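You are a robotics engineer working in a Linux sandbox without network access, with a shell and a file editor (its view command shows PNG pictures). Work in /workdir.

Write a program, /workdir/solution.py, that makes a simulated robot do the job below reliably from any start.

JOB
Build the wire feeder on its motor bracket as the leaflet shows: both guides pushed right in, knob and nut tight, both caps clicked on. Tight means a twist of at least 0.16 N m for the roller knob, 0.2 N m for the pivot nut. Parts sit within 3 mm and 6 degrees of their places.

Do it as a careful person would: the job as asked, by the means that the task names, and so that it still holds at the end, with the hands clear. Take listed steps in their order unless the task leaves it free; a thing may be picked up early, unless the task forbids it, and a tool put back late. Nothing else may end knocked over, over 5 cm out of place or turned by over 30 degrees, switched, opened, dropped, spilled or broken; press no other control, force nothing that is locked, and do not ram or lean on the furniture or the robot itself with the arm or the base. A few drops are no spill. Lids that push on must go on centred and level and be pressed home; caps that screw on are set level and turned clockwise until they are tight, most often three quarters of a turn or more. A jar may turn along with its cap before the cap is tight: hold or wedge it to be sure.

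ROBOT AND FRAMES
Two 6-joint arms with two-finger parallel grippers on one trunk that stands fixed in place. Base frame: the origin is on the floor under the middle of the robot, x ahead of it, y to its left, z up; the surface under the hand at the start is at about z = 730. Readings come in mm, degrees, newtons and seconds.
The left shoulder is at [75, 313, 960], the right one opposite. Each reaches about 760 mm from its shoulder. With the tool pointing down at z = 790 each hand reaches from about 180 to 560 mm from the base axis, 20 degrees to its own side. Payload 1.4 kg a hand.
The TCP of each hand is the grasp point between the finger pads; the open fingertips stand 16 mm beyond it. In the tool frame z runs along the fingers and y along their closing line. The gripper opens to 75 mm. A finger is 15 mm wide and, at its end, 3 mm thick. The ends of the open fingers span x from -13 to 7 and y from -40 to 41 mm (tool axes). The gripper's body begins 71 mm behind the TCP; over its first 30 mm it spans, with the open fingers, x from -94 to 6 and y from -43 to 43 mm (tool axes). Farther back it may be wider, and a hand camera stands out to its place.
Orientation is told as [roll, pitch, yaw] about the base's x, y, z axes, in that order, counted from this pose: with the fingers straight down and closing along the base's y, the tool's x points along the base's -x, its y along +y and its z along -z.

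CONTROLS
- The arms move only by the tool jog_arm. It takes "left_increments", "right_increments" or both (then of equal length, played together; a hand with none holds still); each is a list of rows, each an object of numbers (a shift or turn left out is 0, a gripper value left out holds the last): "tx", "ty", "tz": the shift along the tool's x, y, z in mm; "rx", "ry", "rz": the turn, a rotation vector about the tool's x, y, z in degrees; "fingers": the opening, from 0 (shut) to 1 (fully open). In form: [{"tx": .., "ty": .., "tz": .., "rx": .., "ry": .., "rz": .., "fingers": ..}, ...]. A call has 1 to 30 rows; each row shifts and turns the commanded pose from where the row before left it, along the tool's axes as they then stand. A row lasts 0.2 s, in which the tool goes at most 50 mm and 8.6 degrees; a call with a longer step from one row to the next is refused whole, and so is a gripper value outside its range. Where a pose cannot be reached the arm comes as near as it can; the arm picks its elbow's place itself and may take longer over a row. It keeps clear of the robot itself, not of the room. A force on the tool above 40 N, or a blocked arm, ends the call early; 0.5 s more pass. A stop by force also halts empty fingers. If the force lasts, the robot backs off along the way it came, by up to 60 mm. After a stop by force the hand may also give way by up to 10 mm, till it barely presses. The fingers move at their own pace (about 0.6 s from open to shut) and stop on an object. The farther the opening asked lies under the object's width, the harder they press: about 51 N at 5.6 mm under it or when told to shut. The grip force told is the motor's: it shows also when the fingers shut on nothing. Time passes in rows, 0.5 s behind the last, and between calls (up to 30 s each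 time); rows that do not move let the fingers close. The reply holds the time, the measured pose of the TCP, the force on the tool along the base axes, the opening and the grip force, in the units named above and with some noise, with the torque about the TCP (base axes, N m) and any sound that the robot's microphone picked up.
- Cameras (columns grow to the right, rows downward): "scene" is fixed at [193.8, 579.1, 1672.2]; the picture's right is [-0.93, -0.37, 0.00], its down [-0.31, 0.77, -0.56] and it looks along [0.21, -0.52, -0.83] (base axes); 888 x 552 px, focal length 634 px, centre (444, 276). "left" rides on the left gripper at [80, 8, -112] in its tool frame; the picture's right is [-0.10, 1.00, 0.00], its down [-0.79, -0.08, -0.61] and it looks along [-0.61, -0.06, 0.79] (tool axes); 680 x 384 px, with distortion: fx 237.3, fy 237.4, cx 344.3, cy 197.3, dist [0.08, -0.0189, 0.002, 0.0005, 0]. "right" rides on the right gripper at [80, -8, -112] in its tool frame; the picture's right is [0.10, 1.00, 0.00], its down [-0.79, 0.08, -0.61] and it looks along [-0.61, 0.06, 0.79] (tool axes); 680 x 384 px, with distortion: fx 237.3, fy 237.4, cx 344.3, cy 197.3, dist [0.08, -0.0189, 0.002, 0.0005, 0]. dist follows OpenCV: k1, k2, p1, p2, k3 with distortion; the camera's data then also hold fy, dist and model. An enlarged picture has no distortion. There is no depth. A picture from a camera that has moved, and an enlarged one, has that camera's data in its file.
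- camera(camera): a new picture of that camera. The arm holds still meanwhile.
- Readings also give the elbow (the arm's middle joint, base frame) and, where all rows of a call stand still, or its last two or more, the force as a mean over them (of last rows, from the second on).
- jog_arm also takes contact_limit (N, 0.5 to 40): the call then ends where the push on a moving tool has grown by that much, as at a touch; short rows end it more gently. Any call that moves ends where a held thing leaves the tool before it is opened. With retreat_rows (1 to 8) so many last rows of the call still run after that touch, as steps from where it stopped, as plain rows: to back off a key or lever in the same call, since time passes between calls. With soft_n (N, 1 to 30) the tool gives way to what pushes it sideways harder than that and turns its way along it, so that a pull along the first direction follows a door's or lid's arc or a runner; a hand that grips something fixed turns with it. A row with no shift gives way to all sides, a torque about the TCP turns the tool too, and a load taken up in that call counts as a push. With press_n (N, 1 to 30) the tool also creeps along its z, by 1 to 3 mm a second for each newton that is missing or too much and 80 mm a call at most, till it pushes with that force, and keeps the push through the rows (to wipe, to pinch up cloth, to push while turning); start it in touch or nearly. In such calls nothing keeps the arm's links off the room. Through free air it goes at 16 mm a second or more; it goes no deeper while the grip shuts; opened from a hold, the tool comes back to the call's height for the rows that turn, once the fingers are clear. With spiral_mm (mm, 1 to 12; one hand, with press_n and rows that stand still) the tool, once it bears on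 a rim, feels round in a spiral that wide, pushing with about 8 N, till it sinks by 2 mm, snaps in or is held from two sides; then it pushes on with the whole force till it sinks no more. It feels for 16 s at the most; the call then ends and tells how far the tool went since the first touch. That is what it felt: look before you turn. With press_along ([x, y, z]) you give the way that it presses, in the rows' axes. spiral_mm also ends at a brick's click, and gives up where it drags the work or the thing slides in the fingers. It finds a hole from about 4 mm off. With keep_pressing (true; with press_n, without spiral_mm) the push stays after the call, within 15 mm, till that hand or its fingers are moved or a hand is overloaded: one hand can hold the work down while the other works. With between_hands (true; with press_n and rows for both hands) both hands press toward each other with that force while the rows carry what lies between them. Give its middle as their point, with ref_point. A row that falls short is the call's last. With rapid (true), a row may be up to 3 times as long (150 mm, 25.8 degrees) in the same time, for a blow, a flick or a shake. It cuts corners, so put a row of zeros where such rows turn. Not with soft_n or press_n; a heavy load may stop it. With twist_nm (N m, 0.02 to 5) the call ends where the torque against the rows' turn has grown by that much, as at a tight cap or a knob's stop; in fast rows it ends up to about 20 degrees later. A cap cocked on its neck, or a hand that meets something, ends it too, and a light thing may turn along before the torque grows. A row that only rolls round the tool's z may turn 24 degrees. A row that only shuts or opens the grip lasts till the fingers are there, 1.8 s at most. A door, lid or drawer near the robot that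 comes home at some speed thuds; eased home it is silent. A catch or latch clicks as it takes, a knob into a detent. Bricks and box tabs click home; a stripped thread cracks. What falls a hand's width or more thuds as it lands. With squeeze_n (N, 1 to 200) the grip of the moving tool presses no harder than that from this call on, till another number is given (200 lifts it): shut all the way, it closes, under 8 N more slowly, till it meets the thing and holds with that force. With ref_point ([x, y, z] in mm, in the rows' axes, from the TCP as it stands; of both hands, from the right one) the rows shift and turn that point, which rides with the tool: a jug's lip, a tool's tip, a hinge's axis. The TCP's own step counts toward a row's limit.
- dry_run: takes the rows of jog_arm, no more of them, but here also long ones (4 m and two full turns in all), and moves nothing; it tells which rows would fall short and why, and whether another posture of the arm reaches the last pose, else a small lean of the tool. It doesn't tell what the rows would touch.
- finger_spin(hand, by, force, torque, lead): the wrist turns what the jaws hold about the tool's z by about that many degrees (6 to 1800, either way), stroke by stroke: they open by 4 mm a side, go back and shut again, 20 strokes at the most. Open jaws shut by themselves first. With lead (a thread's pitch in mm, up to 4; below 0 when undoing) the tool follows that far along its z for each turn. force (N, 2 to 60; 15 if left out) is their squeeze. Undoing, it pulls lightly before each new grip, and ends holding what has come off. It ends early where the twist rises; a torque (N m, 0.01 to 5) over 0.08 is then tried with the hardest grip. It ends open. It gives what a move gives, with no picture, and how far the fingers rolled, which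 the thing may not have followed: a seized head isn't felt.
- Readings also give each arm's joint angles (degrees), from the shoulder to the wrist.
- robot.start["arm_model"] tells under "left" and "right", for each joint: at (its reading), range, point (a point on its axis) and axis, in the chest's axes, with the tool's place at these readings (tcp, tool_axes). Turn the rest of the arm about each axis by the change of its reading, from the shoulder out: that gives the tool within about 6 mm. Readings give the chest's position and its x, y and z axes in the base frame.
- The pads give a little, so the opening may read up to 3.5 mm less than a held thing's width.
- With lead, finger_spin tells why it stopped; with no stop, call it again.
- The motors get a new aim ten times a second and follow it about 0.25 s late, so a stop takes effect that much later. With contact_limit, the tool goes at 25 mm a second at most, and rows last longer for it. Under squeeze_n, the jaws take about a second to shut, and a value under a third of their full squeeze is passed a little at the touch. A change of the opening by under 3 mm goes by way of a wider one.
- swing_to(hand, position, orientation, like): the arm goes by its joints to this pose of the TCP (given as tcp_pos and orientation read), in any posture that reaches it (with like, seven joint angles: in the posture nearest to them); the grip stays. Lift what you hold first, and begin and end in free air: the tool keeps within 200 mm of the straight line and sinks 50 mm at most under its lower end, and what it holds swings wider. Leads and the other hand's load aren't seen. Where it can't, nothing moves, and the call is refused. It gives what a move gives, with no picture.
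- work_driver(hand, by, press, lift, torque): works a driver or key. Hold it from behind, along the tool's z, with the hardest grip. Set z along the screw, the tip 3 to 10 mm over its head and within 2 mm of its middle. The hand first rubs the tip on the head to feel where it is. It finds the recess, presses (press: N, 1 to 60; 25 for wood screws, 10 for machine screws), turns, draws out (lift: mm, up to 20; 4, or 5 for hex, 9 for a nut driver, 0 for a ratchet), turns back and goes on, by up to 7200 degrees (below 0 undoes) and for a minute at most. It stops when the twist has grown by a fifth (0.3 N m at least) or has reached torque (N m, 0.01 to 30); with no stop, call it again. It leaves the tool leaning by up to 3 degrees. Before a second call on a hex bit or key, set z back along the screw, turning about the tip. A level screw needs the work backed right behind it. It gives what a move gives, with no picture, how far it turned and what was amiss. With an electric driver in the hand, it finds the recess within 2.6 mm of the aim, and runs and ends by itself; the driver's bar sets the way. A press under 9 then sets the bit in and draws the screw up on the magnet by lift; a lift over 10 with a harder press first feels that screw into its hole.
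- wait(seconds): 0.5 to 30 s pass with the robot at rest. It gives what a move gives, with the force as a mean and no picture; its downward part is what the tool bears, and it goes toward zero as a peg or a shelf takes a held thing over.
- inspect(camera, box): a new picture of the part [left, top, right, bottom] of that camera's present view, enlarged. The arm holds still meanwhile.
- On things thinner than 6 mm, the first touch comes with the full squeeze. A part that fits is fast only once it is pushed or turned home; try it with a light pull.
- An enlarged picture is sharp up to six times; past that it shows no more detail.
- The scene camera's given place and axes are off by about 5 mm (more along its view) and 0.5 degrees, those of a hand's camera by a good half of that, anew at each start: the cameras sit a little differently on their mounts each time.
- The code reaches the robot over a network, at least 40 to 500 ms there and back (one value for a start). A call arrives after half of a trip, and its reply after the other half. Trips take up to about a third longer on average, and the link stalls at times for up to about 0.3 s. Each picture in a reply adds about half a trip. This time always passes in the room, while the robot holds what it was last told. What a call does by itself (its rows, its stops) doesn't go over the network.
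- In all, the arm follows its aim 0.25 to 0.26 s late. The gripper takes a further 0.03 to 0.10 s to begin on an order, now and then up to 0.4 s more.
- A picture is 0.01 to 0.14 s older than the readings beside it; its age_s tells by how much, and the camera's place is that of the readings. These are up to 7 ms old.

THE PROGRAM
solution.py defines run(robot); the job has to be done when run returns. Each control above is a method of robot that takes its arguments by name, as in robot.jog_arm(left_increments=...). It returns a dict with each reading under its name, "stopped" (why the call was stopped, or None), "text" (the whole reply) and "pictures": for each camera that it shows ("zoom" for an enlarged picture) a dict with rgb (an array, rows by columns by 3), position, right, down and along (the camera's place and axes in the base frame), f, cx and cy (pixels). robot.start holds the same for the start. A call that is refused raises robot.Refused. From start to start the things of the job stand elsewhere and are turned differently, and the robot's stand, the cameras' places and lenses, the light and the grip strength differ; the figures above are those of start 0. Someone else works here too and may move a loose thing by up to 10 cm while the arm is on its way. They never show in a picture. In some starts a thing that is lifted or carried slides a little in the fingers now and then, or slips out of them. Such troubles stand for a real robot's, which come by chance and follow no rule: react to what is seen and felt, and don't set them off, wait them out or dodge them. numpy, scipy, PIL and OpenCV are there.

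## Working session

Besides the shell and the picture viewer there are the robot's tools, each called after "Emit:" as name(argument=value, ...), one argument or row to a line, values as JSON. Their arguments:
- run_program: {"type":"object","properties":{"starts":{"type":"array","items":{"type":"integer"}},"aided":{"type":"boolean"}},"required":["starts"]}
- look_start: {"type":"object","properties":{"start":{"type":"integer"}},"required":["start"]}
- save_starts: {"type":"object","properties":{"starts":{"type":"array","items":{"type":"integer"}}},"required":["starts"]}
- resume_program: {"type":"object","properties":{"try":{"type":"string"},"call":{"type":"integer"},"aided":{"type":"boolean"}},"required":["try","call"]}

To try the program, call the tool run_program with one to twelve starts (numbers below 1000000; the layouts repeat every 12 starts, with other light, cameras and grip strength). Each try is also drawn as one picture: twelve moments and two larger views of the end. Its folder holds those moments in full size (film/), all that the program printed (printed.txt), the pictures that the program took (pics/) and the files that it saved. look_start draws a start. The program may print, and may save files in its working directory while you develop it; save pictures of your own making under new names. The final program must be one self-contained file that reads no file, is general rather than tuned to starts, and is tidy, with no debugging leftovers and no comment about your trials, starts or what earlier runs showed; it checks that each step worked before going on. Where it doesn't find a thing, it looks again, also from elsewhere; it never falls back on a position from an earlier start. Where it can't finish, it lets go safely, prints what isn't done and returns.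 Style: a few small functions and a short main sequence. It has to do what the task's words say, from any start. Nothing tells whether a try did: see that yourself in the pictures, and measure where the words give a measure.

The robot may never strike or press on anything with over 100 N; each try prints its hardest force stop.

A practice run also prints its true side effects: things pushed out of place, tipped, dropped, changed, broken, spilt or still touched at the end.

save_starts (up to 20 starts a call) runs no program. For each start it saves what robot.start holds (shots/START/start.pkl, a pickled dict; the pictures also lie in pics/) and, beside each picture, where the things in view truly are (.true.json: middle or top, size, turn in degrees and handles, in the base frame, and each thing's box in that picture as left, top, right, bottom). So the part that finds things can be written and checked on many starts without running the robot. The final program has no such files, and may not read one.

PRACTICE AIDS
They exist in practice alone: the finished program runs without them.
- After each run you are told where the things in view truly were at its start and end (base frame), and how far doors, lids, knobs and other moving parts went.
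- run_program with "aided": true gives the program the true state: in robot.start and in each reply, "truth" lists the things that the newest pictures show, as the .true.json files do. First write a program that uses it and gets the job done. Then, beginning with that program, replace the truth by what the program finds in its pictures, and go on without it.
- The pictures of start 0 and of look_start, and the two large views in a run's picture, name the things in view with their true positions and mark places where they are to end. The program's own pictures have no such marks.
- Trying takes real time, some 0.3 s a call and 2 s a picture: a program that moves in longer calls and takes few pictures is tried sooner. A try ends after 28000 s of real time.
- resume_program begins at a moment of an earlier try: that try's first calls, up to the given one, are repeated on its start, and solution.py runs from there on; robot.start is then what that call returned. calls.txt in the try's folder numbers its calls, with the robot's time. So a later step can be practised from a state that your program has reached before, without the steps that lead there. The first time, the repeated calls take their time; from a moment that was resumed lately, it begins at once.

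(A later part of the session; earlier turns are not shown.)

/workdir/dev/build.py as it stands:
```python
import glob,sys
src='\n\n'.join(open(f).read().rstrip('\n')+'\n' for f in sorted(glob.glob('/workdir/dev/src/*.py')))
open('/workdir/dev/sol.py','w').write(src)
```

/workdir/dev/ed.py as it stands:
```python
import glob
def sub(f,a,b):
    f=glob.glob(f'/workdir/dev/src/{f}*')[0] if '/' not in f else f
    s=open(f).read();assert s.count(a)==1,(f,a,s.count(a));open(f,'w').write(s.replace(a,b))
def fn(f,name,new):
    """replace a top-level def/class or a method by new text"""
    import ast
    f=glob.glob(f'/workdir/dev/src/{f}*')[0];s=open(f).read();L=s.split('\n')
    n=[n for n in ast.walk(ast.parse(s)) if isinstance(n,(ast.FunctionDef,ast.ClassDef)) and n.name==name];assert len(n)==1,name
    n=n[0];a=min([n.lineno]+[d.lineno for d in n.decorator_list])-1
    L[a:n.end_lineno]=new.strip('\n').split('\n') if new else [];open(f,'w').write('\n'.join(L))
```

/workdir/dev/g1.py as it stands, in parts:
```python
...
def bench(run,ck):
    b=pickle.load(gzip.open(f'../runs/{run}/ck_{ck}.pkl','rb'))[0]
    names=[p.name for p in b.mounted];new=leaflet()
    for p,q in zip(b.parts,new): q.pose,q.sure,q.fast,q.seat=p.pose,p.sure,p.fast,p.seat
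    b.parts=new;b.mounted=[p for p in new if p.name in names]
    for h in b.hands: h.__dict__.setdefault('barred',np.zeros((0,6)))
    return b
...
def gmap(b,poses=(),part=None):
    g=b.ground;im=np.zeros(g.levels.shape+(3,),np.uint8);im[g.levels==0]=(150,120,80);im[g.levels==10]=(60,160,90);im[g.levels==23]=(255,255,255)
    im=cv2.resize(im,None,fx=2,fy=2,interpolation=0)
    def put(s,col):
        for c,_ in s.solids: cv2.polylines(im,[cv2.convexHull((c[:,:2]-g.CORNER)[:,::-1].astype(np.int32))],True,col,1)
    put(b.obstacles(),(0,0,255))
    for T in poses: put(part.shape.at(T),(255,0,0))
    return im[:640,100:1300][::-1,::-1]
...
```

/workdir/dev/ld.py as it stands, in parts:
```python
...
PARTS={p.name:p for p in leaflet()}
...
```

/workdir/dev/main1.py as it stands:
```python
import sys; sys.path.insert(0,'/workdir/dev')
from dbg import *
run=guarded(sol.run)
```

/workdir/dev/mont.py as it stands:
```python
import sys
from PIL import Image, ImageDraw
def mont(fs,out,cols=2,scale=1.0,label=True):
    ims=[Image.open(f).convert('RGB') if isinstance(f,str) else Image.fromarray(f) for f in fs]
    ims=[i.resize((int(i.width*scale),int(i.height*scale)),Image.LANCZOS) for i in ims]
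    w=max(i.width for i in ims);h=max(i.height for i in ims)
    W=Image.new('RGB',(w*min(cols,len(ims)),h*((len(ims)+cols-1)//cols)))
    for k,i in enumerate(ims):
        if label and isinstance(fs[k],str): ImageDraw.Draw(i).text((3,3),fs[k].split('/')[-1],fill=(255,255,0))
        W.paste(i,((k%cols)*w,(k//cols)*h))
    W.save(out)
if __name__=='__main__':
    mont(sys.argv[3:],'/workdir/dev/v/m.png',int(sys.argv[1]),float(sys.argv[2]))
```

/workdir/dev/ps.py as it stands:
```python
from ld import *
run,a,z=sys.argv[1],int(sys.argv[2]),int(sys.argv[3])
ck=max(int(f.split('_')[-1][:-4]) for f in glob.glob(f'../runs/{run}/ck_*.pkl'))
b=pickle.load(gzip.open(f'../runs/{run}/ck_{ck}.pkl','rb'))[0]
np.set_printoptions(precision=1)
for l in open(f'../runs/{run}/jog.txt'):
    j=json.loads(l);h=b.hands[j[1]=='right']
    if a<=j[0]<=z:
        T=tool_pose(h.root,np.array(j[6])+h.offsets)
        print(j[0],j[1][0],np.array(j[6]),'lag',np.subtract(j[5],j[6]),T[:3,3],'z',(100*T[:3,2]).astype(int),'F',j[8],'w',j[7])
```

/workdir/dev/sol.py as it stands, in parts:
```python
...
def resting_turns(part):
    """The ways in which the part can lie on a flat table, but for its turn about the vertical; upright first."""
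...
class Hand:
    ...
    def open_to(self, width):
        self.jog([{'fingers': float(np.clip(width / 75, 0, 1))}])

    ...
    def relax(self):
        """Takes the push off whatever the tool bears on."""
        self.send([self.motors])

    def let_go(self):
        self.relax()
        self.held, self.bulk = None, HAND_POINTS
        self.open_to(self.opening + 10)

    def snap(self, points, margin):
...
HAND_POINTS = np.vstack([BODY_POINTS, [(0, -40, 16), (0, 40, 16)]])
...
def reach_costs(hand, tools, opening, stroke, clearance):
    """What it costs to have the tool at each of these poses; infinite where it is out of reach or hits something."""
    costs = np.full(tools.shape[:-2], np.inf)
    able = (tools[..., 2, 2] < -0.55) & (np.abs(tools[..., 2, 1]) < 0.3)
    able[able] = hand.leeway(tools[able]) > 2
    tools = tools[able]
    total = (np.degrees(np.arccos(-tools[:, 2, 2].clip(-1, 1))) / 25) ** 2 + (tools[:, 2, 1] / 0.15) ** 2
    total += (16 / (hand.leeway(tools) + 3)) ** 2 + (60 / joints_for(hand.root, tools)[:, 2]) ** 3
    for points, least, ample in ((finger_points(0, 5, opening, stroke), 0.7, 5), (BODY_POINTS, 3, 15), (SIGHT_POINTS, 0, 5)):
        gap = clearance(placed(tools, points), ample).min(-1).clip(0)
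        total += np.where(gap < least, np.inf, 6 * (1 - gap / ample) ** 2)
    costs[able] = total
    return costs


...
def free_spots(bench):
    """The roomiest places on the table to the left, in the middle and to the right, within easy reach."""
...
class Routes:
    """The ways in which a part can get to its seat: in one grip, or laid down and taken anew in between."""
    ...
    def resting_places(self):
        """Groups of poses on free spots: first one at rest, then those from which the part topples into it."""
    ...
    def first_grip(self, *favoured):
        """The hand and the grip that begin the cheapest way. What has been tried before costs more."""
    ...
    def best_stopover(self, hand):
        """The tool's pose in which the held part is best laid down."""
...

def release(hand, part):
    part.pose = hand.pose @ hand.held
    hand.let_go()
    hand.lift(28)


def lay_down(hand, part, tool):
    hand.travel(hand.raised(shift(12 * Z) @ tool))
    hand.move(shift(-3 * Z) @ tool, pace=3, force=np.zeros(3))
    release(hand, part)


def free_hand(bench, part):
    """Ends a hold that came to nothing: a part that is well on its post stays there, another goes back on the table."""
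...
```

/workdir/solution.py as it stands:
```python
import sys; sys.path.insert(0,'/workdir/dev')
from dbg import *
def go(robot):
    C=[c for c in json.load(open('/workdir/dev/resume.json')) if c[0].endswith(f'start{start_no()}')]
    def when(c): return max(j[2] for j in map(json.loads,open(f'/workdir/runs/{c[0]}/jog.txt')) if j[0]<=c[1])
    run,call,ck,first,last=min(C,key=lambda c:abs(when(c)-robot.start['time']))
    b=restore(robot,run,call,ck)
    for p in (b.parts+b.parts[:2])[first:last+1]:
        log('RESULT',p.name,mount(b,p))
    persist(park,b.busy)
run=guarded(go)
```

```bash
cd /workdir/dev; ./rg 038_start43 0 2000 '\] bracket\|tighten' | head -70
```

```text
[643] CHECKPOINT pivot nut t 0 cpu 1.27
[644] swing pressure arm [-0.04 0.02 0.02 0.07 -0.09 -6.57] 0.62
[645] seated pivot nut [ 0.47 -0.71 2.84 -0.39 -0.15 0. ] 0.71
[648] swing pressure arm [-0.25 0.19 0.26 0.04 0.11 -6.6 ] 0.67
[648] straighten -6.60
[649] at grip [-3.71 -0.73 -0.84 -0.04 -0.26 0.32]
[650] at grip [ 1.63 0.22 -0.74 -0.04 0.15 -0.16]
[651] at grip [-1.34 -0.98 0.15 0.17 -0.05 0.05]
[654] swing pressure arm [-0. 0.83 0.23 0. 0.19 -0.12] 0.50
[654] straighten -0.12
[655] CHECKPOINT pivot nut t 932.00 cpu 3.56
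[656] swing pressure arm [-0.34 0.84 0.24 0.01 0.07 -0.14] 0.70
[657] seated pivot nut [-0.36 -0.35 2.5 -0.07 -0.04 -0. ] 0.94
[660] swing pressure arm [-0.02 0.01 0.46 -0.12 0.15 0.09] 0.61
[661] seated pivot nut [ 0.04 0.02 2.45 -0.45 -0.27 -0. ] 0.74
[662] at grip [ 0.23 -0.25 0.5 -0.03 -0.15 -0.19]
[664] stroke 20 -0.02 23.80
[668] swing pressure arm [-0.14 -0.01 0.33 0.02 0.07 0.04] 0.54
[669] seated pivot nut [ 0.11 0.06 2.07 -0.24 -0.26 0. ] 0.80
[670] at grip [-0.44 0.19 2.13 0.03 0.22 0.15]
[671] at grip [-3.04 -0.64 -3.93 0.07 0. -0.33]
[672] at grip [ 0.14 0.22 -0.47 -0.06 0.01 0.15]
[674] stroke 20 -0.06 24.00
[678] swing pressure arm [-0.67 -0.27 0.39 0.1 0.09 0.16] 0.58
[679] seated pivot nut [ 0.12 0.07 1.71 -0.29 -0.2 -0. ] 0.76
[680] at grip [ 2.32 2.01 3.16 -0.35 0.09 0.17]
[681] at grip [ 1.19 2.11 -0.52 -0.37 0.09 0.41]
[682] at grip [-0.7 -0.68 0.63 0.21 -0.02 -0.15]
[706] swing pressure arm [-0.59 -0.19 0.33 0.02 0.13 0.3 ] 0.53
[707] seated pivot nut [ 0.02 0.05 1.3 -0.32 -0.19 0. ] 0.80
[708] at grip [-0. -0.36 0.46 0.02 0.27 0.17]
[732] swing pressure arm [-0.65 -0.18 0.33 0.09 0.03 0.06] 0.53
[733] seated pivot nut [-0.03 0.09 0.85 -0.28 -0.16 -0. ] 0.78
[734] at grip [-1.29 -1.15 1.58 0.04 0.06 -0.46]
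[735] at grip [ 0.17 1.22 -0.07 -0.14 -0.14 0.11]
[759] swing pressure arm [-0.71 -0.34 0.43 0.1 0.14 0.22] 0.54
[760] seated pivot nut [ 0.21 0.22 0.66 -0.44 -0.01 0. ] 0.73
[761] at grip [-0.21 -0.39 -0.12 -0.06 -0.13 -0.13]
[785] swing pressure arm [-0.66 -0.32 0.43 0.11 0.13 0.25] 0.55
[786] seated pivot nut [-0.03 0.11 0.06 -0.31 -0.1 0. ] 0.80
[787] at grip [-1.23 1.28 0.34 -0.06 -0.01 -0. ]
[788] at grip [ 0.61 -0.01 -0.08 -0.06 -0.01 -0. ]
[809] CHECKPOINT pivot nut t 1113.90 cpu 11.36
[810] swing pressure arm [ 0.04 0.1 -0.22 0.1 0.04 0.32] 0.69
[811] seated pivot nut [ 0.1 -0.05 -0.26 0.16 0.32 0. ] 0.76
[811] RESULT pivot nut True
[813] END t 1123.80 cpu 12.19
```

Emit:
resume_program(
  try="037_start47",
  call=903,
)

```text
start 47: the program ran to its end; ended at 1651 s after 100 calls; force stops 0; side effects: none; picture: runs/039_start47/film.png
truly, at the start (base frame, mm): feed motor bracket middle [426.0, -57.0, 781.0], turned -83.0 degrees; drive roller middle [483.0, 318.0, 736.0], turned -112.0 degrees; inlet guide middle [620.0, 223.0, 745.0], turned 9.0 degrees; outlet guide middle [544.0, -212.0, 746.0], turned 102.0 degrees; pressure arm middle [527.0, 169.0, 754.0], turned 96.0 degrees; pressure bearing middle [640.0, -185.0, 744.0], turned 77.0 degrees; tension lever middle [602.0, -294.0, 748.0], turned 121.0 degrees; roller knob middle [370.0, 84.0, 738.0], turned 54.0 degrees; pivot nut middle [655.0, 24.0, 737.0], turned 48.0 degrees; bearing cap middle [324.0, -323.0, 736.0], turned -17.0 degrees; lever cap middle [432.0, -371.0, 736.0], turned 14.0 degrees; lever parts board middle [590.0, -252.0, 742.0], turned -90.0 degrees; roller parts board middle [520.0, 183.0, 742.0], turned -92.0 degrees
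truly, at the end (base frame, mm): feed motor bracket middle [424.0, -56.0, 781.0], turned -84.0 degrees; drive roller middle [388.0, -60.0, 808.0], turned -174.0 degrees; inlet guide middle [399.0, -10.0, 807.0], turned 96.0 degrees; outlet guide middle [409.0, -108.0, 807.0], turned -83.0 degrees; pressure arm middle [430.0, -57.0, 810.0], turned -84.0 degrees; pressure bearing middle [418.0, -58.0, 807.0], turned 114.0 degrees; tension lever middle [382.0, -212.0, 739.0], turned 36.0 degrees; roller knob middle [388.0, -60.0, 823.0], turned 86.0 degrees; pivot nut middle [435.0, -10.0, 817.0], turned 41.0 degrees; bearing cap middle [418.0, -57.0, 819.0], turned -66.0 degrees; lever cap middle [383.0, -108.0, 831.0], turned -19.0 degrees; locking peg middle [372.0, -664.0, 747.0], turned -90.0 degrees; castor wheel middle [475.0, -601.0, 746.0], turned to -0.1 degrees (shut 0.0, open 360.0); castor fork middle [483.0, -620.0, 750.0], turned to -1.6 degrees (shut 0.0, open 360.0); castor bag middle [483.0, -628.0, 751.0]; locking peg middle [372.0, -718.0, 747.0], turned -90.0 degrees
truly, parts that move: castor wheel turns from 0 (shut) to 360 (open) degrees: -0.1 at the start, -0.1 to -0.1 on the way, -0.1 at the end; castor fork turns from 0 (shut) to 360 (open) degrees: -1.6 at the start, -1.6 to -1.5 on the way, -1.6 at the end
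```

```bash
cd /workdir/dev; ./rg 039_start47 0 2000 '\] bracket\|tighten\|swing' | head -60; ls ../runs/039_start47/fit | grep jpg | head -20 | tr '\n' ' '
```

```text
[903] CHECKPOINT tension lever t 0 cpu 1.59
[903] plan tension lever 18.67 direct inf here -4.00 1 spin 180 tilt 75.00 2 hold 1
[906] loose tension lever [ 647.95 -270.4 739.68] [-0.06 0.19 0.98] moved [-4.46 2.28 7.08] 0.80
[906] plan tension lever 14.54 direct inf here -7.76 1 spin 180 tilt 75.00 2 hold 1
[908] near [-1.68 1.14 0.57] 0.77
[910] at grip [ 0.17 0.23 -1.53 0.05 0.13 0.05]
[911] at grip [ 1.19 1.05 0.37 -0.35 0.14 0.05]
[912] at grip [-2.98 -1.69 -1.59 0.3 -0.47 -0.13]
[913] closed 18.30 51.60
[915] held tension lever [-76.02 2.85 50.51] [ -3.53 5.66 -10. 0.01 5.66 1.78] 0.08 1.86
[916] held tension lever [-28.56 7.19 90.77] [-38.14 19.87 -59.92 -2.29 51.9 5.4 ] 0.23 8.57
[916] TROUBLE the tension lever is not to be seen between the fingers
[916] CHECKPOINT tension lever t 1402.80 cpu 13.14
[916] stopover [ 397.89 -262.57 731.51] [ 0.03 -0.05 1. ] 24.51 22.14
[917] SAID ['stopped in row 1 (right hand): the held thing left the tool; the commanded pose is now the measured one']
[917] TROUBLE stopped in row 1 (right hand): the held thing left the tool; the commanded pose is now the measured one
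[917] CHECKPOINT tension lever t 1412.70 cpu 20.24
[924] blob [ 559.14 -320.04 744. ] [('tension lever', 0.79)]
[924] plan tension lever 21.54 direct inf here -1.30 1 spin 180 tilt 75.00 2 hold 1
[927] loose tension lever [ 640.72 -274.73 739.7 ] [-0.06 0.21 0.98] moved [-1.13 -1.03 2.26] 0.78
[927] plan tension lever 17.47 direct inf here -4.77 1 spin 180 tilt 75.00 2 hold 1
[929] near [-0.98 -0.03 0.59] 0.76
[931] at grip [-0.07 -0.19 1.22 -0.06 0.09 -0.14]
[932] at grip [-1.76 -1.01 0.5 0.16 -0.22 -0.04]
[933] at grip [ 2.25 1.13 0.68 -0.23 0.29 -0.05]
[934] closed 18.60 52.20
[936] held tension lever [-89.15 -1.33 36.02] [ 0.54 -0.74 1.28 0.99 -0.12 -0.48] 0.76 171.82
[936] seat cost inf
[936] stopover [ 397.89 -262.57 731.51] [ 0.03 -0.05 1. ] 27.41 22.14
[941] CHECKPOINT tension lever t 1464.10 cpu 33.55
[945] blob [ 351.75 -178.86 744. ] [('tension lever', 0.58)]
[945] plan tension lever inf direct inf here -5.79 0 spin 0 tilt -180.00 0 hold 0
[945] TROUBLE neither hand can take the tension lever as it lies
[945] CHECKPOINT tension lever t 1469.70 cpu 49.45
[949] blob [ 351.67 -178.76 744. ] [('tension lever', 0.58)]
[949] plan tension lever inf direct inf here -5.82 0 spin 0 tilt -180.00 0 hold 0
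[949] TROUBLE neither hand can take the tension lever as it lies
[949] CHECKPOINT tension lever t 1489.00 cpu 66.26
[953] blob [ 351.48 -178.97 744. ] [('tension lever', 0.62)]
[953] plan tension lever inf direct inf here -5.89 0 spin 0 tilt -180.00 0 hold 0
[953] TROUBLE neither hand can take the tension lever as it lies
[953] CHECKPOINT tension lever t 1509.20 cpu 82.87
[957] blob [ 351.5 -179.89 744. ] [('tension lever', 0.59)]
[957] plan tension lever inf direct inf here -5.87 0 spin 0 tilt -180.00 0 hold 0
[957] TROUBLE neither hand can take the tension lever as it lies
[957] CHECKPOINT tension lever t 1529.30 cpu 98.90
[961] blob [ 352.33 -180. 744. ] [('tension lever', 0.58)]
[961] plan tension lever inf direct inf here -5.75 0 spin 0 tilt -180.00 0 hold 0
[961] TROUBLE neither hand can take the tension lever as it lies
[961] CHECKPOINT tension lever t 1548.70 cpu 115.17
[965] blob [ 351.66 -180.36 744. ] [('tension lever', 0.5)]
[965] plan tension lever inf direct inf here -5.84 0 spin 0 tilt -180.00 0 hold 0
[965] TROUBLE neither hand can take the tension lever as it lies
[965] CHECKPOINT tension lever t 1568.40 cpu 131.96
[969] blob [ 351.87 -180.46 744. ] [('tension lever', 0.59)]
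[969] plan tension lever inf direct inf here -5.80 0 spin 0 tilt -180.00 0 hold 0
[969] TROUBLE neither hand can take the tension lever as it lies
[969] CHECKPOINT tension lever t 1588.60 cpu 147.29
[969] RESULT tension lever False
[969] CHECKPOINT lever cap t 1588.60 cpu 147.39
0906.jpg 0908.jpg 0915.jpg 0916.jpg 0924.jpg 0927.jpg 0929.jpg 0936.jpg 0945.jpg 0949.jpg 0953.jpg 0957.jpg 0961.jpg 0965.jpg 0969.jpg 0972.jpg 0974.jpg 0979.jpg 0981.jpg 0982.jpg 
```

```bash
cd /workdir/dev; python3 mont.py 3 0.7 ../runs/039_start47/fit/{0908,0915,0916,0936,0945,0949}.jpg; cat > t1.py <<'EOF'
from g1 import *
run='039_start47'
ims=[]
for ck in (903,945):
    b=bench(run,ck);p=b.parts[8];print(p.pose);R=Routes(b,p);G=[g[0] for g in R.resting_places()];print(len(G),list(free_spots(b)));ims.append(gmap(b,G+[p.pose],p))
    P,rem,on=R.stopovers
    for a,r in zip(P,rem): print(a[:3,3],np.degrees(np.arctan2(a[1,0],a[0,0])).round(),r)
    print(R.direct.min(2).round(0))
cv2.imwrite('v/g.png',np.vstack(ims)[...,::-1])
EOF
python3 t1.py
```

```text
[[  -0.85    0.52   -0.07  652.8 ]
 [  -0.52   -0.84    0.18 -273.32]
 [   0.04    0.19    0.98  732.67]
 [   0.      0.      0.      1.  ]]
62 [array([340., 200., 730.]), array([336., 150., 730.]), array([ 370., -220.,  730.])]
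[ 652.8  -273.32  732.67] -149.0 33.770376496717915
[293.43 172.11 731.51] 30.0 25.570386132983796
[311.62 153.67 731.51] 60.0 22.766505556889847
[339.49 148.43 731.51] 90.0 23.344058535551476
[367.89 153.43 731.51] 120.0 24.406515268640515
[386.33 171.62 731.51] 150.0 24.491604855146186
[386.57 227.89 731.51] -150.0 27.1361335046285
[368.38 246.33 731.51] -120.0 24.152925226928073
[340.51 251.57 731.51] -90.0 24.435521618112713
[312.11 246.57 731.51] -60.0 26.46540335967304
[293.67 228.38 731.51] -30.0 29.172123342595654
[293.67 171.62 731.51] 30.0 25.443668315237193
[312.11 153.43 731.51] 60.0 22.766834031539034
[340.51 148.43 731.51] 90.0 23.391117914551025
[368.38 153.67 731.51] 120.0 24.409481917312895
[386.57 172.11 731.51] 150.0 24.491550107964834
[386.33 228.38 731.51] -150.0 27.133442980157255
[367.89 246.57 731.51] -120.0 24.153177312388255
[339.49 251.57 731.51] -90.0 24.457518270624934
[311.62 246.33 731.51] -60.0 26.474787423181006
[293.43 227.89 731.51] -30.0 29.172586879751712
[289.43 122.11 731.51] 30.0 21.807783126333725
[307.62 103.67 731.51] 60.0 21.018078923827606
[335.49  98.43 731.51] 90.0 21.242919248168796
[363.89 103.43 731.51] 120.0 22.84169710032924
[382.33 121.62 731.51] 150.0 24.620295402045528
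[382.57 177.89 731.51] -150.0 27.133479543399265
[364.38 196.33 731.51] -120.0 24.187236442769546
[336.51 201.57 731.51] -90.0 25.629473444498156
[308.11 196.57 731.51] -60.0 26.459669579201467
[289.67 178.38 731.51] -30.0 29.224751671091536
[289.67 121.62 731.51] 30.0 21.7250807329711
[308.11 103.43 731.51] 60.0 21.01882012257171
[336.51  98.43 731.51] 90.0 21.258251385703424
[364.38 103.67 731.51] 120.0 22.662908336308632
[382.57 122.11 731.51] 150.0 24.61860942068862
[382.33 178.38 731.51] -150.0 27.130405784124058
[363.89 196.57 731.51] -120.0 24.189277939562608
[335.49 201.57 731.51] -90.0 25.829931602747493
[307.62 196.33 731.51] -60.0 26.467296031622656
[289.43 177.89 731.51] -30.0 29.224929461140395
[ 318.43 -219.49  731.51] -0.0 19.98236847381714
[ 323.43 -247.89  731.51] 30.0 19.984368655609494
[ 341.62 -266.33  731.51] 60.0 19.97998071772239
[ 397.89 -266.57  731.51] 120.0 22.297336265969776
[ 416.33 -248.38  731.51] 150.0 29.35579722858351
[ 421.57 -220.51  731.51] 180.0 29.36150272470183
[ 416.57 -192.11  731.51] -150.0 29.871101567766903
[ 398.38 -173.67  731.51] -120.0 29.36143163206638
[ 370.51 -168.43  731.51] -90.0 21.852684638931272
[ 342.11 -173.43  731.51] -60.0 20.02455847797743
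[ 323.67 -191.62  731.51] -30.0 19.978760255233496
[ 318.43 -220.51  731.51] 0.0 19.98252538313273
[ 323.67 -248.38  731.51] 30.0 19.9843410715536
[ 342.11 -266.57  731.51] 60.0 19.979845046073756
[ 398.38 -266.33  731.51] 120.0 22.466609472484095
[ 416.57 -247.89  731.51] 150.0 29.35658591915965
[ 421.57 -219.49  731.51] -180.0 29.361514363312132
[ 416.33 -191.62  731.51] -150.0 29.829581732070586
[ 397.89 -173.43  731.51] -120.0 29.361425546110297
[ 369.49 -168.43  731.51] -90.0 21.765421611901026
[ 341.62 -173.67  731.51] -60.0 20.019741010818905
[ 323.43 -192.11  731.51] -30.0 19.97885722664182
[[ 5.  8. inf  8.  8. inf inf inf  8.  8. inf  8.  5.  5.  4.  4.  4.  4.  4.  4.  4.  4.  4.  5.]
 [ 1.  2.  2.  1.  2.  1.  1.  1.  2.  1.  2.  2.  1.  2.  1.  1.  1.  2.  3.  2.  1.  1.  1.  2.]]
[[  -0.58   -0.43    0.69  403.91]
 [   0.82   -0.35    0.46 -259.17]
 [   0.04    0.83    0.55  740.35]
 [   0.      0.      0.      1.  ]]
168 [array([340., 200., 730.]), array([338.,  78., 730.]), array([ 370., -216.,  730.])]
[ 403.91 -259.17  740.35] 125.0 inf
[293.43 172.11 731.51] 30.0 25.570386132983796
[311.62 153.67 731.51] 60.0 22.766505556889847
[339.49 148.43 731.51] 90.0 23.344058535551476
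[367.89 153.43 731.51] 120.0 24.406515268640515
[386.33 171.62 731.51] 150.0 24.491604855146186
[386.57 227.89 731.51] -150.0 27.1361335046285
[368.38 246.33 731.51] -120.0 24.152925226928073
[340.51 251.57 731.51] -90.0 24.435521618112713
[312.11 246.57 731.51] -60.0 26.46540335967304
[293.67 228.38 731.51] -30.0 28.573720344812614
[293.67 171.62 731.51] 30.0 25.443668315237193
[312.11 153.43 731.51] 60.0 22.766834031539034
[340.51 148.43 731.51] 90.0 23.391117914551025
[368.38 153.67 731.51] 120.0 24.409481917312895
[386.57 172.11 731.51] 150.0 24.491550107964834
[386.33 228.38 731.51] -150.0 27.133442980157255
[367.89 246.57 731.51] -120.0 24.153177312388255
[339.49 251.57 731.51] -90.0 24.457518270624934
[311.62 246.33 731.51] -60.0 26.474787423181006
[293.43 227.89 731.51] -30.0 28.574183881968672
[295.01 169.95 734.05] 31.0 inf
[314.4  152.45 734.05] 61.0 inf
[343.07 148.36 734.05] 91.0 inf
[370.05 155.01 734.05] 121.0 inf
[387.55 174.4  734.05] 151.0 inf
[384.99 230.05 734.05] -149.0 inf
[365.6  247.55 734.05] -119.0 inf
[336.93 251.64 734.05] -89.0 inf
[309.95 244.99 734.05] -59.0 inf
[292.45 225.6  734.05] -29.0 inf
[292.45 174.4  734.05] 29.0 inf
[309.95 155.01 734.05] 59.0 inf
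[336.93 148.36 734.05] 89.0 inf
[365.6  152.45 734.05] 119.0 inf
[384.99 169.95 734.05] 149.0 inf
[387.55 225.6  734.05] -151.0 inf
[370.05 244.99 734.05] -121.0 inf
[343.07 251.64 734.05] -91.0 inf
[314.4  247.55 734.05] -61.0 inf
[295.01 230.05 734.05] -31.0 inf
[295.53 168.8  736.14] 31.0 inf
[315.08 151.94 736.14] 61.0 inf
[344.21 148.33 736.14] 91.0 inf
[371.2  155.53 736.14] 121.0 inf
[388.06 175.08 736.14] 151.0 inf
[384.47 231.2  736.14] -149.0 inf
[364.92 248.06 736.14] -119.0 inf
[335.79 251.67 736.14] -89.0 inf
[308.8  244.47 736.14] -59.0 inf
[291.94 224.92 736.14] -29.0 inf
[291.94 175.08 736.14] 29.0 inf
[308.8  155.53 736.14] 59.0 inf
[335.79 148.33 736.14] 89.0 inf
[364.92 151.94 736.14] 119.0 inf
[384.47 168.8  736.14] 149.0 inf
[388.06 224.92 736.14] -151.0 inf
[371.2  244.47 736.14] -121.0 inf
[344.21 251.67 736.14] -91.0 inf
[315.08 248.06 736.14] -61.0 inf
[295.53 231.2  736.14] -31.0 inf
[286.43  78.51 731.51] -0.0 20.758275064003946
[291.43  50.11 731.51] 30.0 20.347645663678236
[309.62  31.67 731.51] 60.0 21.313502489442648
[384.33  49.62 731.51] 150.0 21.87264737774599
[389.57  77.49 731.51] 180.0 24.66807464159487
[384.57 105.89 731.51] -150.0 24.3250912943725
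[366.38 124.33 731.51] -120.0 24.335628315804826
[291.67 106.38 731.51] -30.0 20.563717112669263
[286.43  77.49 731.51] 0.0 20.756827895367678
[291.67  49.62 731.51] 30.0 20.33959775150788
[310.11  31.43 731.51] 60.0 21.470463405945786
[384.57  50.11 731.51] 150.0 21.887494520657967
[389.57  78.51 731.51] -180.0 24.65617793229267
[384.33 106.38 731.51] -150.0 27.180535512086497
[365.89 124.57 731.51] -120.0 24.34557246954527
[291.43 105.89 731.51] -30.0 20.55227506164452
[286.36  74.93 734.05] 1.0 inf
[293.01  47.95 734.05] 31.0 inf
[312.4   30.45 734.05] 61.0 inf
[385.55  52.4  734.05] 151.0 inf
[389.64  81.07 734.05] -179.0 inf
[382.99 108.05 734.05] -149.0 inf
[363.6  125.55 734.05] -119.0 inf
[290.45 103.6  734.05] -29.0 inf
[286.36  81.07 734.05] -1.0 inf
[290.45  52.4  734.05] 29.0 inf
[307.95  33.01 734.05] 59.0 inf
[382.99  47.95 734.05] 149.0 inf
[389.64  74.93 734.05] 179.0 inf
[385.55 103.6  734.05] -151.0 inf
[368.05 122.99 734.05] -121.0 inf
[293.01 108.05 734.05] -31.0 inf
[286.33  73.79 736.14] 1.0 inf
[293.53  46.8  736.14] 31.0 inf
[313.08  29.94 736.14] 61.0 inf
[386.06  53.08 736.14] 151.0 inf
[389.67  82.21 736.14] -179.0 inf
[382.47 109.2  736.14] -149.0 inf
[362.92 126.06 736.14] -119.0 inf
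[289.94 102.92 736.14] -29.0 inf
[286.33  82.21 736.14] -1.0 inf
[289.94  53.08 736.14] 29.0 inf
[306.8   33.53 736.14] 59.0 inf
[382.47  46.8  736.14] 149.0 inf
[389.67  73.79 736.14] 179.0 inf
[386.06 102.92 736.14] -151.0 inf
[369.2  122.47 736.14] -121.0 inf
[293.53 109.2  736.14] -31.0 inf
[ 318.43 -215.49  731.51] -0.0 19.98147583027314
[ 323.43 -243.89  731.51] 30.0 19.98354388819046
[ 341.62 -262.33  731.51] 60.0 19.979385710514126
[ 397.89 -262.57  731.51] 120.0 22.136760099443762
[ 416.33 -244.38  731.51] 150.0 29.305743967281096
[ 421.57 -216.51  731.51] 180.0 29.305923085036152
[ 416.57 -188.11  731.51] -150.0 30.021401803270408
[ 398.38 -169.67  731.51] -120.0 29.3058394557369
[ 342.11 -169.43  731.51] -60.0 20.072463631277266
[ 323.67 -187.62  731.51] -30.0 19.977922271358565
[ 318.43 -216.51  731.51] 0.0 19.98163334568821
[ 323.67 -244.38  731.51] 30.0 19.98351967936235
[ 342.11 -262.57  731.51] 60.0 19.9792555076574
[ 398.38 -262.33  731.51] 120.0 22.280408820913898
[ 416.57 -243.89  731.51] 150.0 29.305746762212447
[ 421.57 -215.49  731.51] -180.0 29.305938851219224
[ 416.33 -187.62  731.51] -150.0 30.127635372223224
[ 397.89 -169.43  731.51] -120.0 29.30582982923356
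[ 341.62 -169.67  731.51] -60.0 20.077192694868494
[ 323.43 -188.11  731.51] -30.0 19.978015705768847
[ 318.36 -219.07  734.05] 1.0 inf
[ 325.01 -246.05  734.05] 31.0 inf
[ 344.4  -263.55  734.05] 61.0 inf
[ 400.05 -260.99  734.05] 121.0 inf
[ 417.55 -241.6   734.05] 151.0 inf
[ 421.64 -212.93  734.05] -179.0 inf
[ 414.99 -185.95  734.05] -149.0 inf
[ 395.6  -168.45  734.05] -119.0 inf
[ 339.95 -171.01  734.05] -59.0 inf
[ 322.45 -190.4   734.05] -29.0 inf
[ 318.36 -212.93  734.05] -1.0 inf
[ 322.45 -241.6   734.05] 29.0 inf
[ 339.95 -260.99  734.05] 59.0 inf
[ 395.6  -263.55  734.05] 119.0 inf
[ 414.99 -246.05  734.05] 149.0 inf
[ 421.64 -219.07  734.05] 179.0 inf
[ 417.55 -190.4   734.05] -151.0 inf
[ 400.05 -171.01  734.05] -121.0 inf
[ 344.4  -168.45  734.05] -61.0 inf
[ 325.01 -185.95  734.05] -31.0 inf
[ 318.33 -220.21  736.14] 1.0 inf
[ 325.53 -247.2   736.14] 31.0 inf
[ 345.08 -264.06  736.14] 61.0 inf
[ 401.2  -260.47  736.14] 121.0 inf
[ 418.06 -240.92  736.14] 151.0 inf
[ 421.67 -211.79  736.14] -179.0 inf
[ 414.47 -184.8   736.14] -149.0 inf
[ 394.92 -167.94  736.14] -119.0 inf
[ 338.8  -171.53  736.14] -59.0 inf
[ 321.94 -191.08  736.14] -29.0 inf
[ 318.33 -211.79  736.14] -1.0 inf
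[ 321.94 -240.92  736.14] 29.0 inf
[ 338.8  -260.47  736.14] 59.0 inf
[ 394.92 -264.06  736.14] 119.0 inf
[ 414.47 -247.2   736.14] 149.0 inf
[ 421.67 -220.21  736.14] 179.0 inf
[ 418.06 -191.08  736.14] -151.0 inf
[ 401.2  -171.53  736.14] -121.0 inf
[ 345.08 -167.94  736.14] -61.0 inf
[ 325.53 -184.8   736.14] -31.0 inf
[[ 5.  8. inf  8.  8. inf inf inf  8.  8. inf  8.  5.  5.  4.  4.  4.  4.  4.  4.  4.  4.  4.  5.]
 [ 1.  2.  2.  1.  2.  1.  1.  1.  2.  1.  2.  2.  1.  2.  1.  1.  1.  2.  3.  2.  1.  1.  1.  2.]]
```

View /workdir/dev/v/m.png

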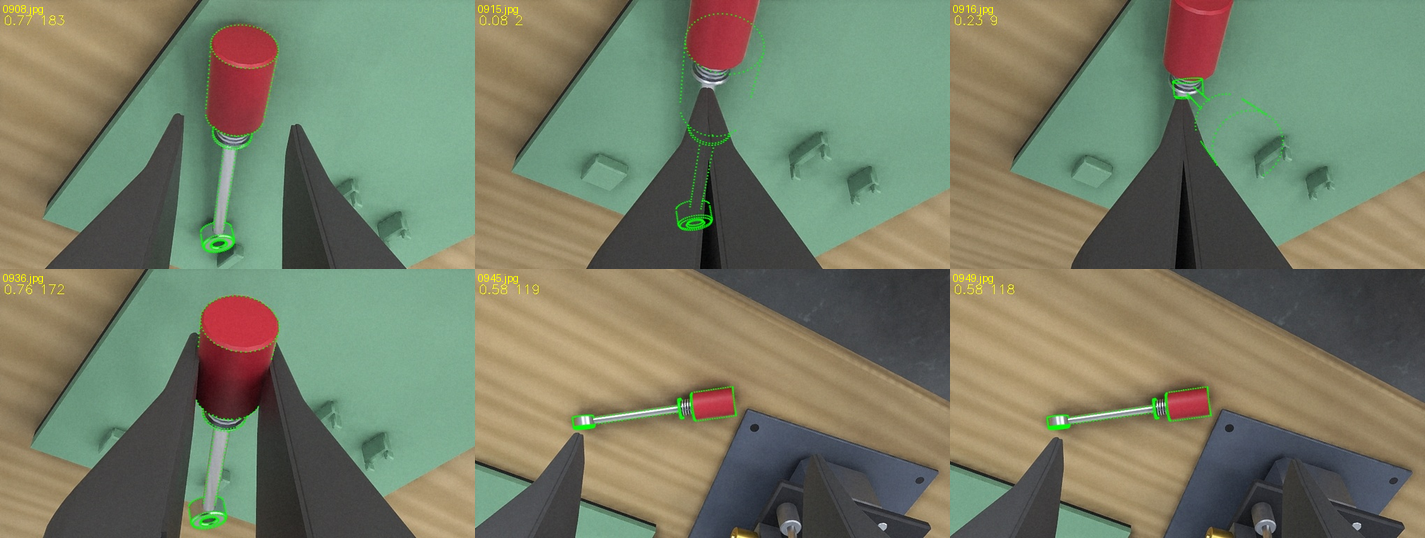

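View /workdir/dev/v/g.png

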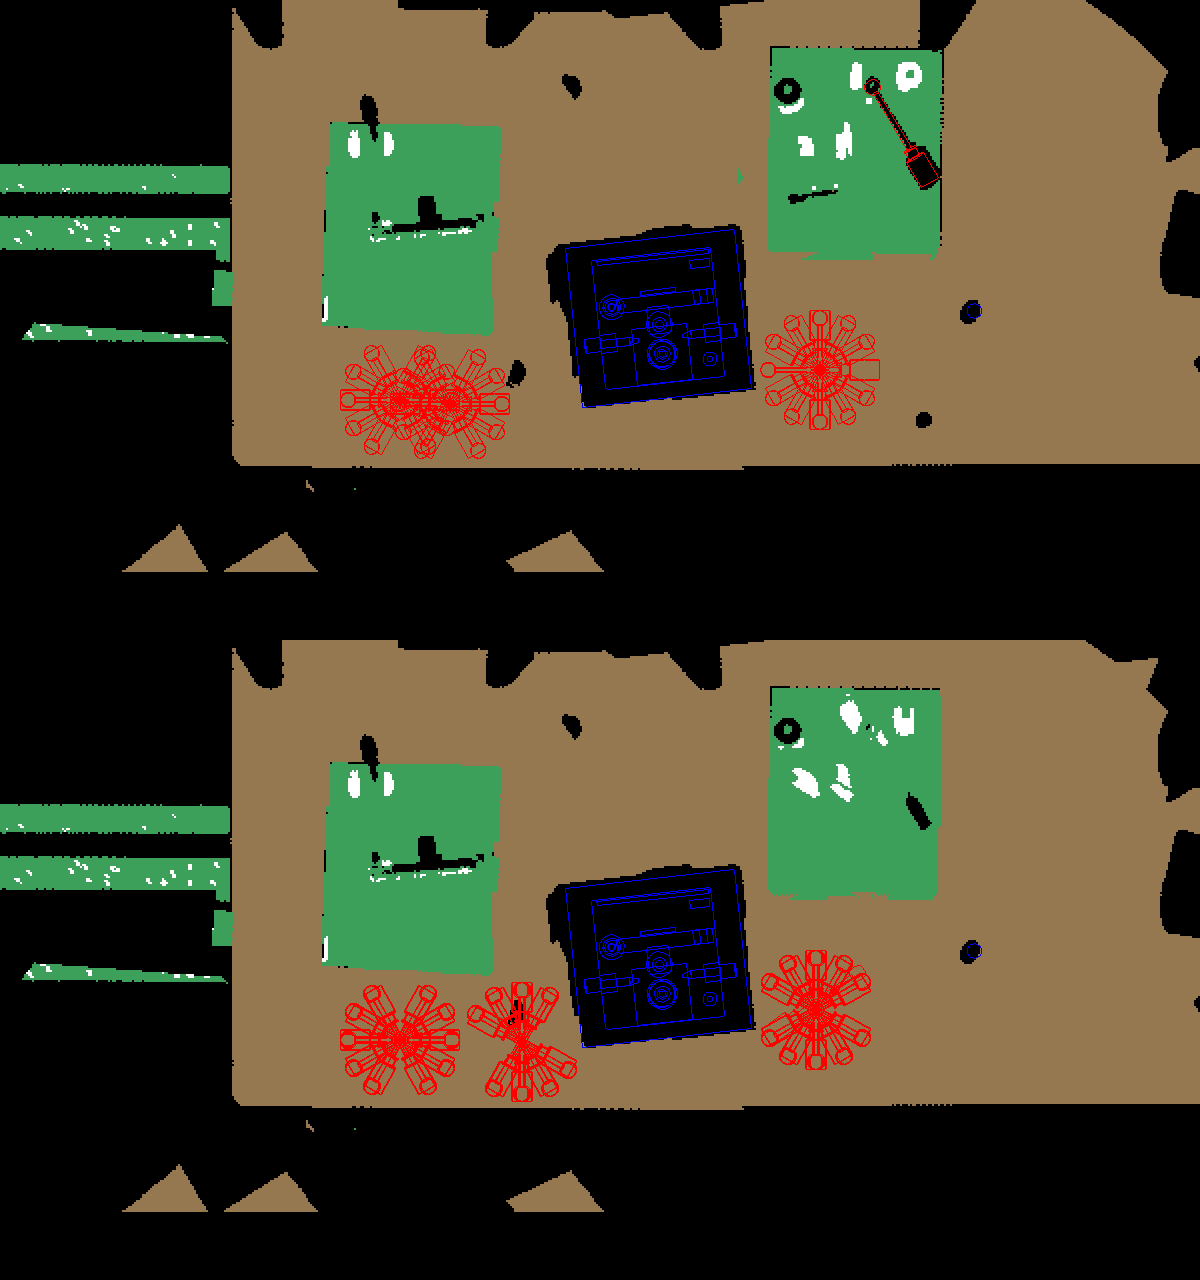

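```bash
cd /workdir/dev; python3 ps.py 039_start47 934 942;python3 ps.py 039_start47 912 917; cat > t1.py <<'EOF'
from g1 import *
p=PARTS['tension lever']
print(p.middle)
for r in resting_turns(p): print(r[2,:3],np.degrees(np.arctan2(r[2,1],r[2,2])))
EOF
python3 t1.py; grep -h "loose tension" ../runs/03[57]*/o.txt | awk '{print $0}' | cut -c1-100 | tr -s ' ' | awk -F'[][]' '{print $6}' | uniq | head -60 | tr '\n' '|'
```

```text
934 r [-1.4 61.2 61.8 45.6  6.5 30.7] lag [-0.1 -0.8  0.2  0.1  0.2 -0. ] [ 555.7 -318.   758.3] z [ 18  10 -97] F [2.4, -0.5, 0.1] w 18.6
935 r [-1.4 58.6 59.2 51.5  6.5 30.7] lag [ 0.  -1.4 -0.3  0.  -0.  -0. ] [ 553.4 -318.1  790.4] z [ 16  10 -98] F [-0.5, 0.1, -2.2] w 18.6
937 r [ 19.8  21.4 136.9   7.   -8.9 -79.4] lag [ 0.2  0.8  0.5 -0.5 -0.2 -0.1] [ 349.  -181.7  760.1] z [ 27  -7 -95] F [-0.2, 0.3, 2.5] w 18.6
938 r [ 19.8  23.8 137.    5.   -9.1 -79.4] lag [ 0.3  1.8  0.9 -2.2 -0.5 -0.2] [ 348.4 -182.2  749.7] z [ 26  -7 -96] F [-1.5, -0.4, 8.4] w 18.6
939 r [ 19.7  23.6 137.1   4.9  -9.1 -79.3] lag [ 0.2  0.1 -0.   0.  -0.1 -0.2] [ 348.9 -182.7  750.2] z [ 26  -7 -96] F [-0.3, 0.1, -0.5] w 18.6
940 r [ 19.7  23.6 137.    4.   -8.8 -79.4] lag [ 0.1  0.2  0.1  1.  -0.3  0. ] [ 353.4 -180.1  751.9] z [ 28  -6 -95] F [0.2, 0.8, -0.6] w 28.5
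941 r [ 19.7  17.3 135.4  11.4  -8.8 -79.5] lag [-0.  -0.5 -0.2  0.1 -0.   0. ] [ 355.4 -179.3  782.9] z [ 29  -6 -95] F [-0.5, -0.4, -2.9] w 28.5
942 r [ 20.    7.  108.9  63.   -0.1   0.5] lag [ 0.1 -0.1 -0.5  0.6  0.4  0.5] [ 301.1 -216.   927.5] z [  0   0 -99] F [1.0, 0.5, -0.6] w 28.5
912 r [-1.1 63.5 56.6 47.5  6.9 32.1] lag [ 0.1  0.  -0.  -0.4 -0.4 -0.2] [ 569.5 -315.5  761. ] z [ 19  10 -97] F [3.8, -1.3, -1.8] w 31.8
913 r [-1.  63.5 56.7 47.3  6.7 32. ] lag [ 0.  -0.  -0.3 -0.2 -0.2 -0.1] [ 569.9 -315.4  760.7] z [ 19  10 -97] F [-1.8, -0.3, 0.3] w 18.3
914 r [-1.  60.9 54.7 52.3  6.7 32. ] lag [-0.  -1.1 -1.2  0.9 -0.   0. ] [ 567.4 -315.2  790.7] z [ 18  10 -97] F [1.1, -0.8, -1.8] w 19.8
917 r [-1.  60.8 54.6 52.3  6.7 32. ] lag [0. 0. 0. 0. 0. 0.] [ 568.3 -315.5  792.2] z [ 19  10 -97] F [-0.8, -0.3, -0.2] w 0.0
[79.96 -0.    3.96]
[0.05 0.19 0.98] 11.250000000000005
[ 0.05 -0.19  0.98] -11.250000000000005
[ 0.03 -0.56  0.83] -33.74999999999999
[0.03 0.56 0.83] 33.75000000000003
[ 0.02 -0.83  0.56] -56.25000000000001
[0.02 0.83 0.56] 56.250000000000014
[0.02 0.98 0.2 ] 78.74999999999999
[ 0.02 -0.98  0.2 ] -78.75
-0.08 0.08 0.99|-0.07 0.07 1. |-0.04 0.03 1. |0.01 0.02 1. | 0.02 -0.07 1. | 0.02 -0.06 1. | 0.03 -0.1 0.99| 0.02 -0.08 1. | 0.01 -0.06 1. | 0. -0.1 0.99|0.03 0.17 0.99| 0.02 -0.02 1. | 0.02 -0. 1. |-0.01 -0.07 1. | 0. -0.07 1. | 0. -0.05 1. | 0. -0.04 1. |-0.11 0.22 0.97|-0.08 -0.34 0.94| 0. -0.04 1. |-0. -0.06 1. |-0.08 -0.34 0.94|-0. -0.05 1. |-0.01 -0.07 1. |-0. -0.05 1. |-0.02 -0.12 0.99| 0. -0.04 1. |0.06 0.1 0.99| 0.01 -0.06 1. | 0.04 -0. 1. | 0.11 -0. 0.99| 0.11 -0.01 0.99| 0.02 -0.09 1. |-0.02 0.14 0.99|-0. -0.09 1. | 0.01 -0.07 1. | 0.01 -0.04 1. | 0.01 -0.08 1. | 0. -0.12 0.99| 0. -0.04 1. |-0. -0.05 1. | 0. -0.03 1. | 0. -0.04 1. | 0.01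 -0.04 1. | 0. -0.06 1. | 0.01 -0.05 1. |0.09 0.08 0.99|-0.02 -0.04 1. | 0.01 -0.02 1. |-0.03 -0.02 1. |0.11 0. 0.99| 0.02 -0.09 1. | 0.02 -0.07 1. | 0.01 -0.06 1. |0.1 0.03 0.99|0.04 0.03 1. |0.01 0.02 1. | 0.05 -0.07 1. | 0.06 -0.07 1. | 0.1 -0.17 0.98|
```

```bash
cd /workdir/dev; python3 - <<'EOF'
from ed import *
sub('60_','(np.abs(tools[..., 2, 1]) < 0.3)','(np.abs(tools[..., 2, 1]) < 0.35)')
EOF
python3 build.py; cat > t1.py <<'EOF'
from g1 import *
run='039_start47'
sol.log=print
b=bench(run,945);p=b.parts[8];R=Routes(b,p)
P,rem,on=R.stopovers
roll=np.degrees(np.arctan2(P[:,2,1],P[:,2,2])).round()
for r in np.unique(roll): print(r,rem[roll==r].min())
h,g=R.first_grip();h.held=inv(g);R.best_stopover(h)
EOF
time python3 t1.py
```

```text
-56.0 50.355026044712304
-34.0 38.12738142269542
-0.0 19.977922271358565
34.0 38.259344253356076
56.0 50.3877617478245
plan tension lever 38.440303408830516 direct inf here -5.792503327585389 1 spin 135 tilt 90.0 2 hold 1
stopover [368.05 122.99 734.05] [-0.47  0.3   0.83] 41.632747777818274 38.39040888539146
real	0m12.179s
user	0m12.059s
sys	0m0.116s
```

```bash
cd /workdir/dev; python3 - <<'EOF'
from ed import *
sub('40_','''    def let_go(self):
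        self.relax()
        self.held, self.bulk = None, HAND_POINTS
        self.open_to(self.opening + 10)
''','''    def let_go(self, room):
        self.relax()
        self.held, self.bulk = None, HAND_POINTS
        self.open_to(self.opening + room)
''')
sub('70_','''def release(hand, part):
    part.pose = hand.pose @ hand.held
    hand.let_go()
''','''def release(hand, part, room=10):
    part.pose = hand.pose @ hand.held
    hand.let_go(room)
''')
sub('70_','''pace=3, force=np.zeros(3))
    release(hand, part)


def free_hand''','''pace=3, force=np.zeros(3))
    release(hand, part, room=22)


def free_hand''')
EOF
python3 build.py; cp main1.py ../solution.py
```

```text
(no output)
```

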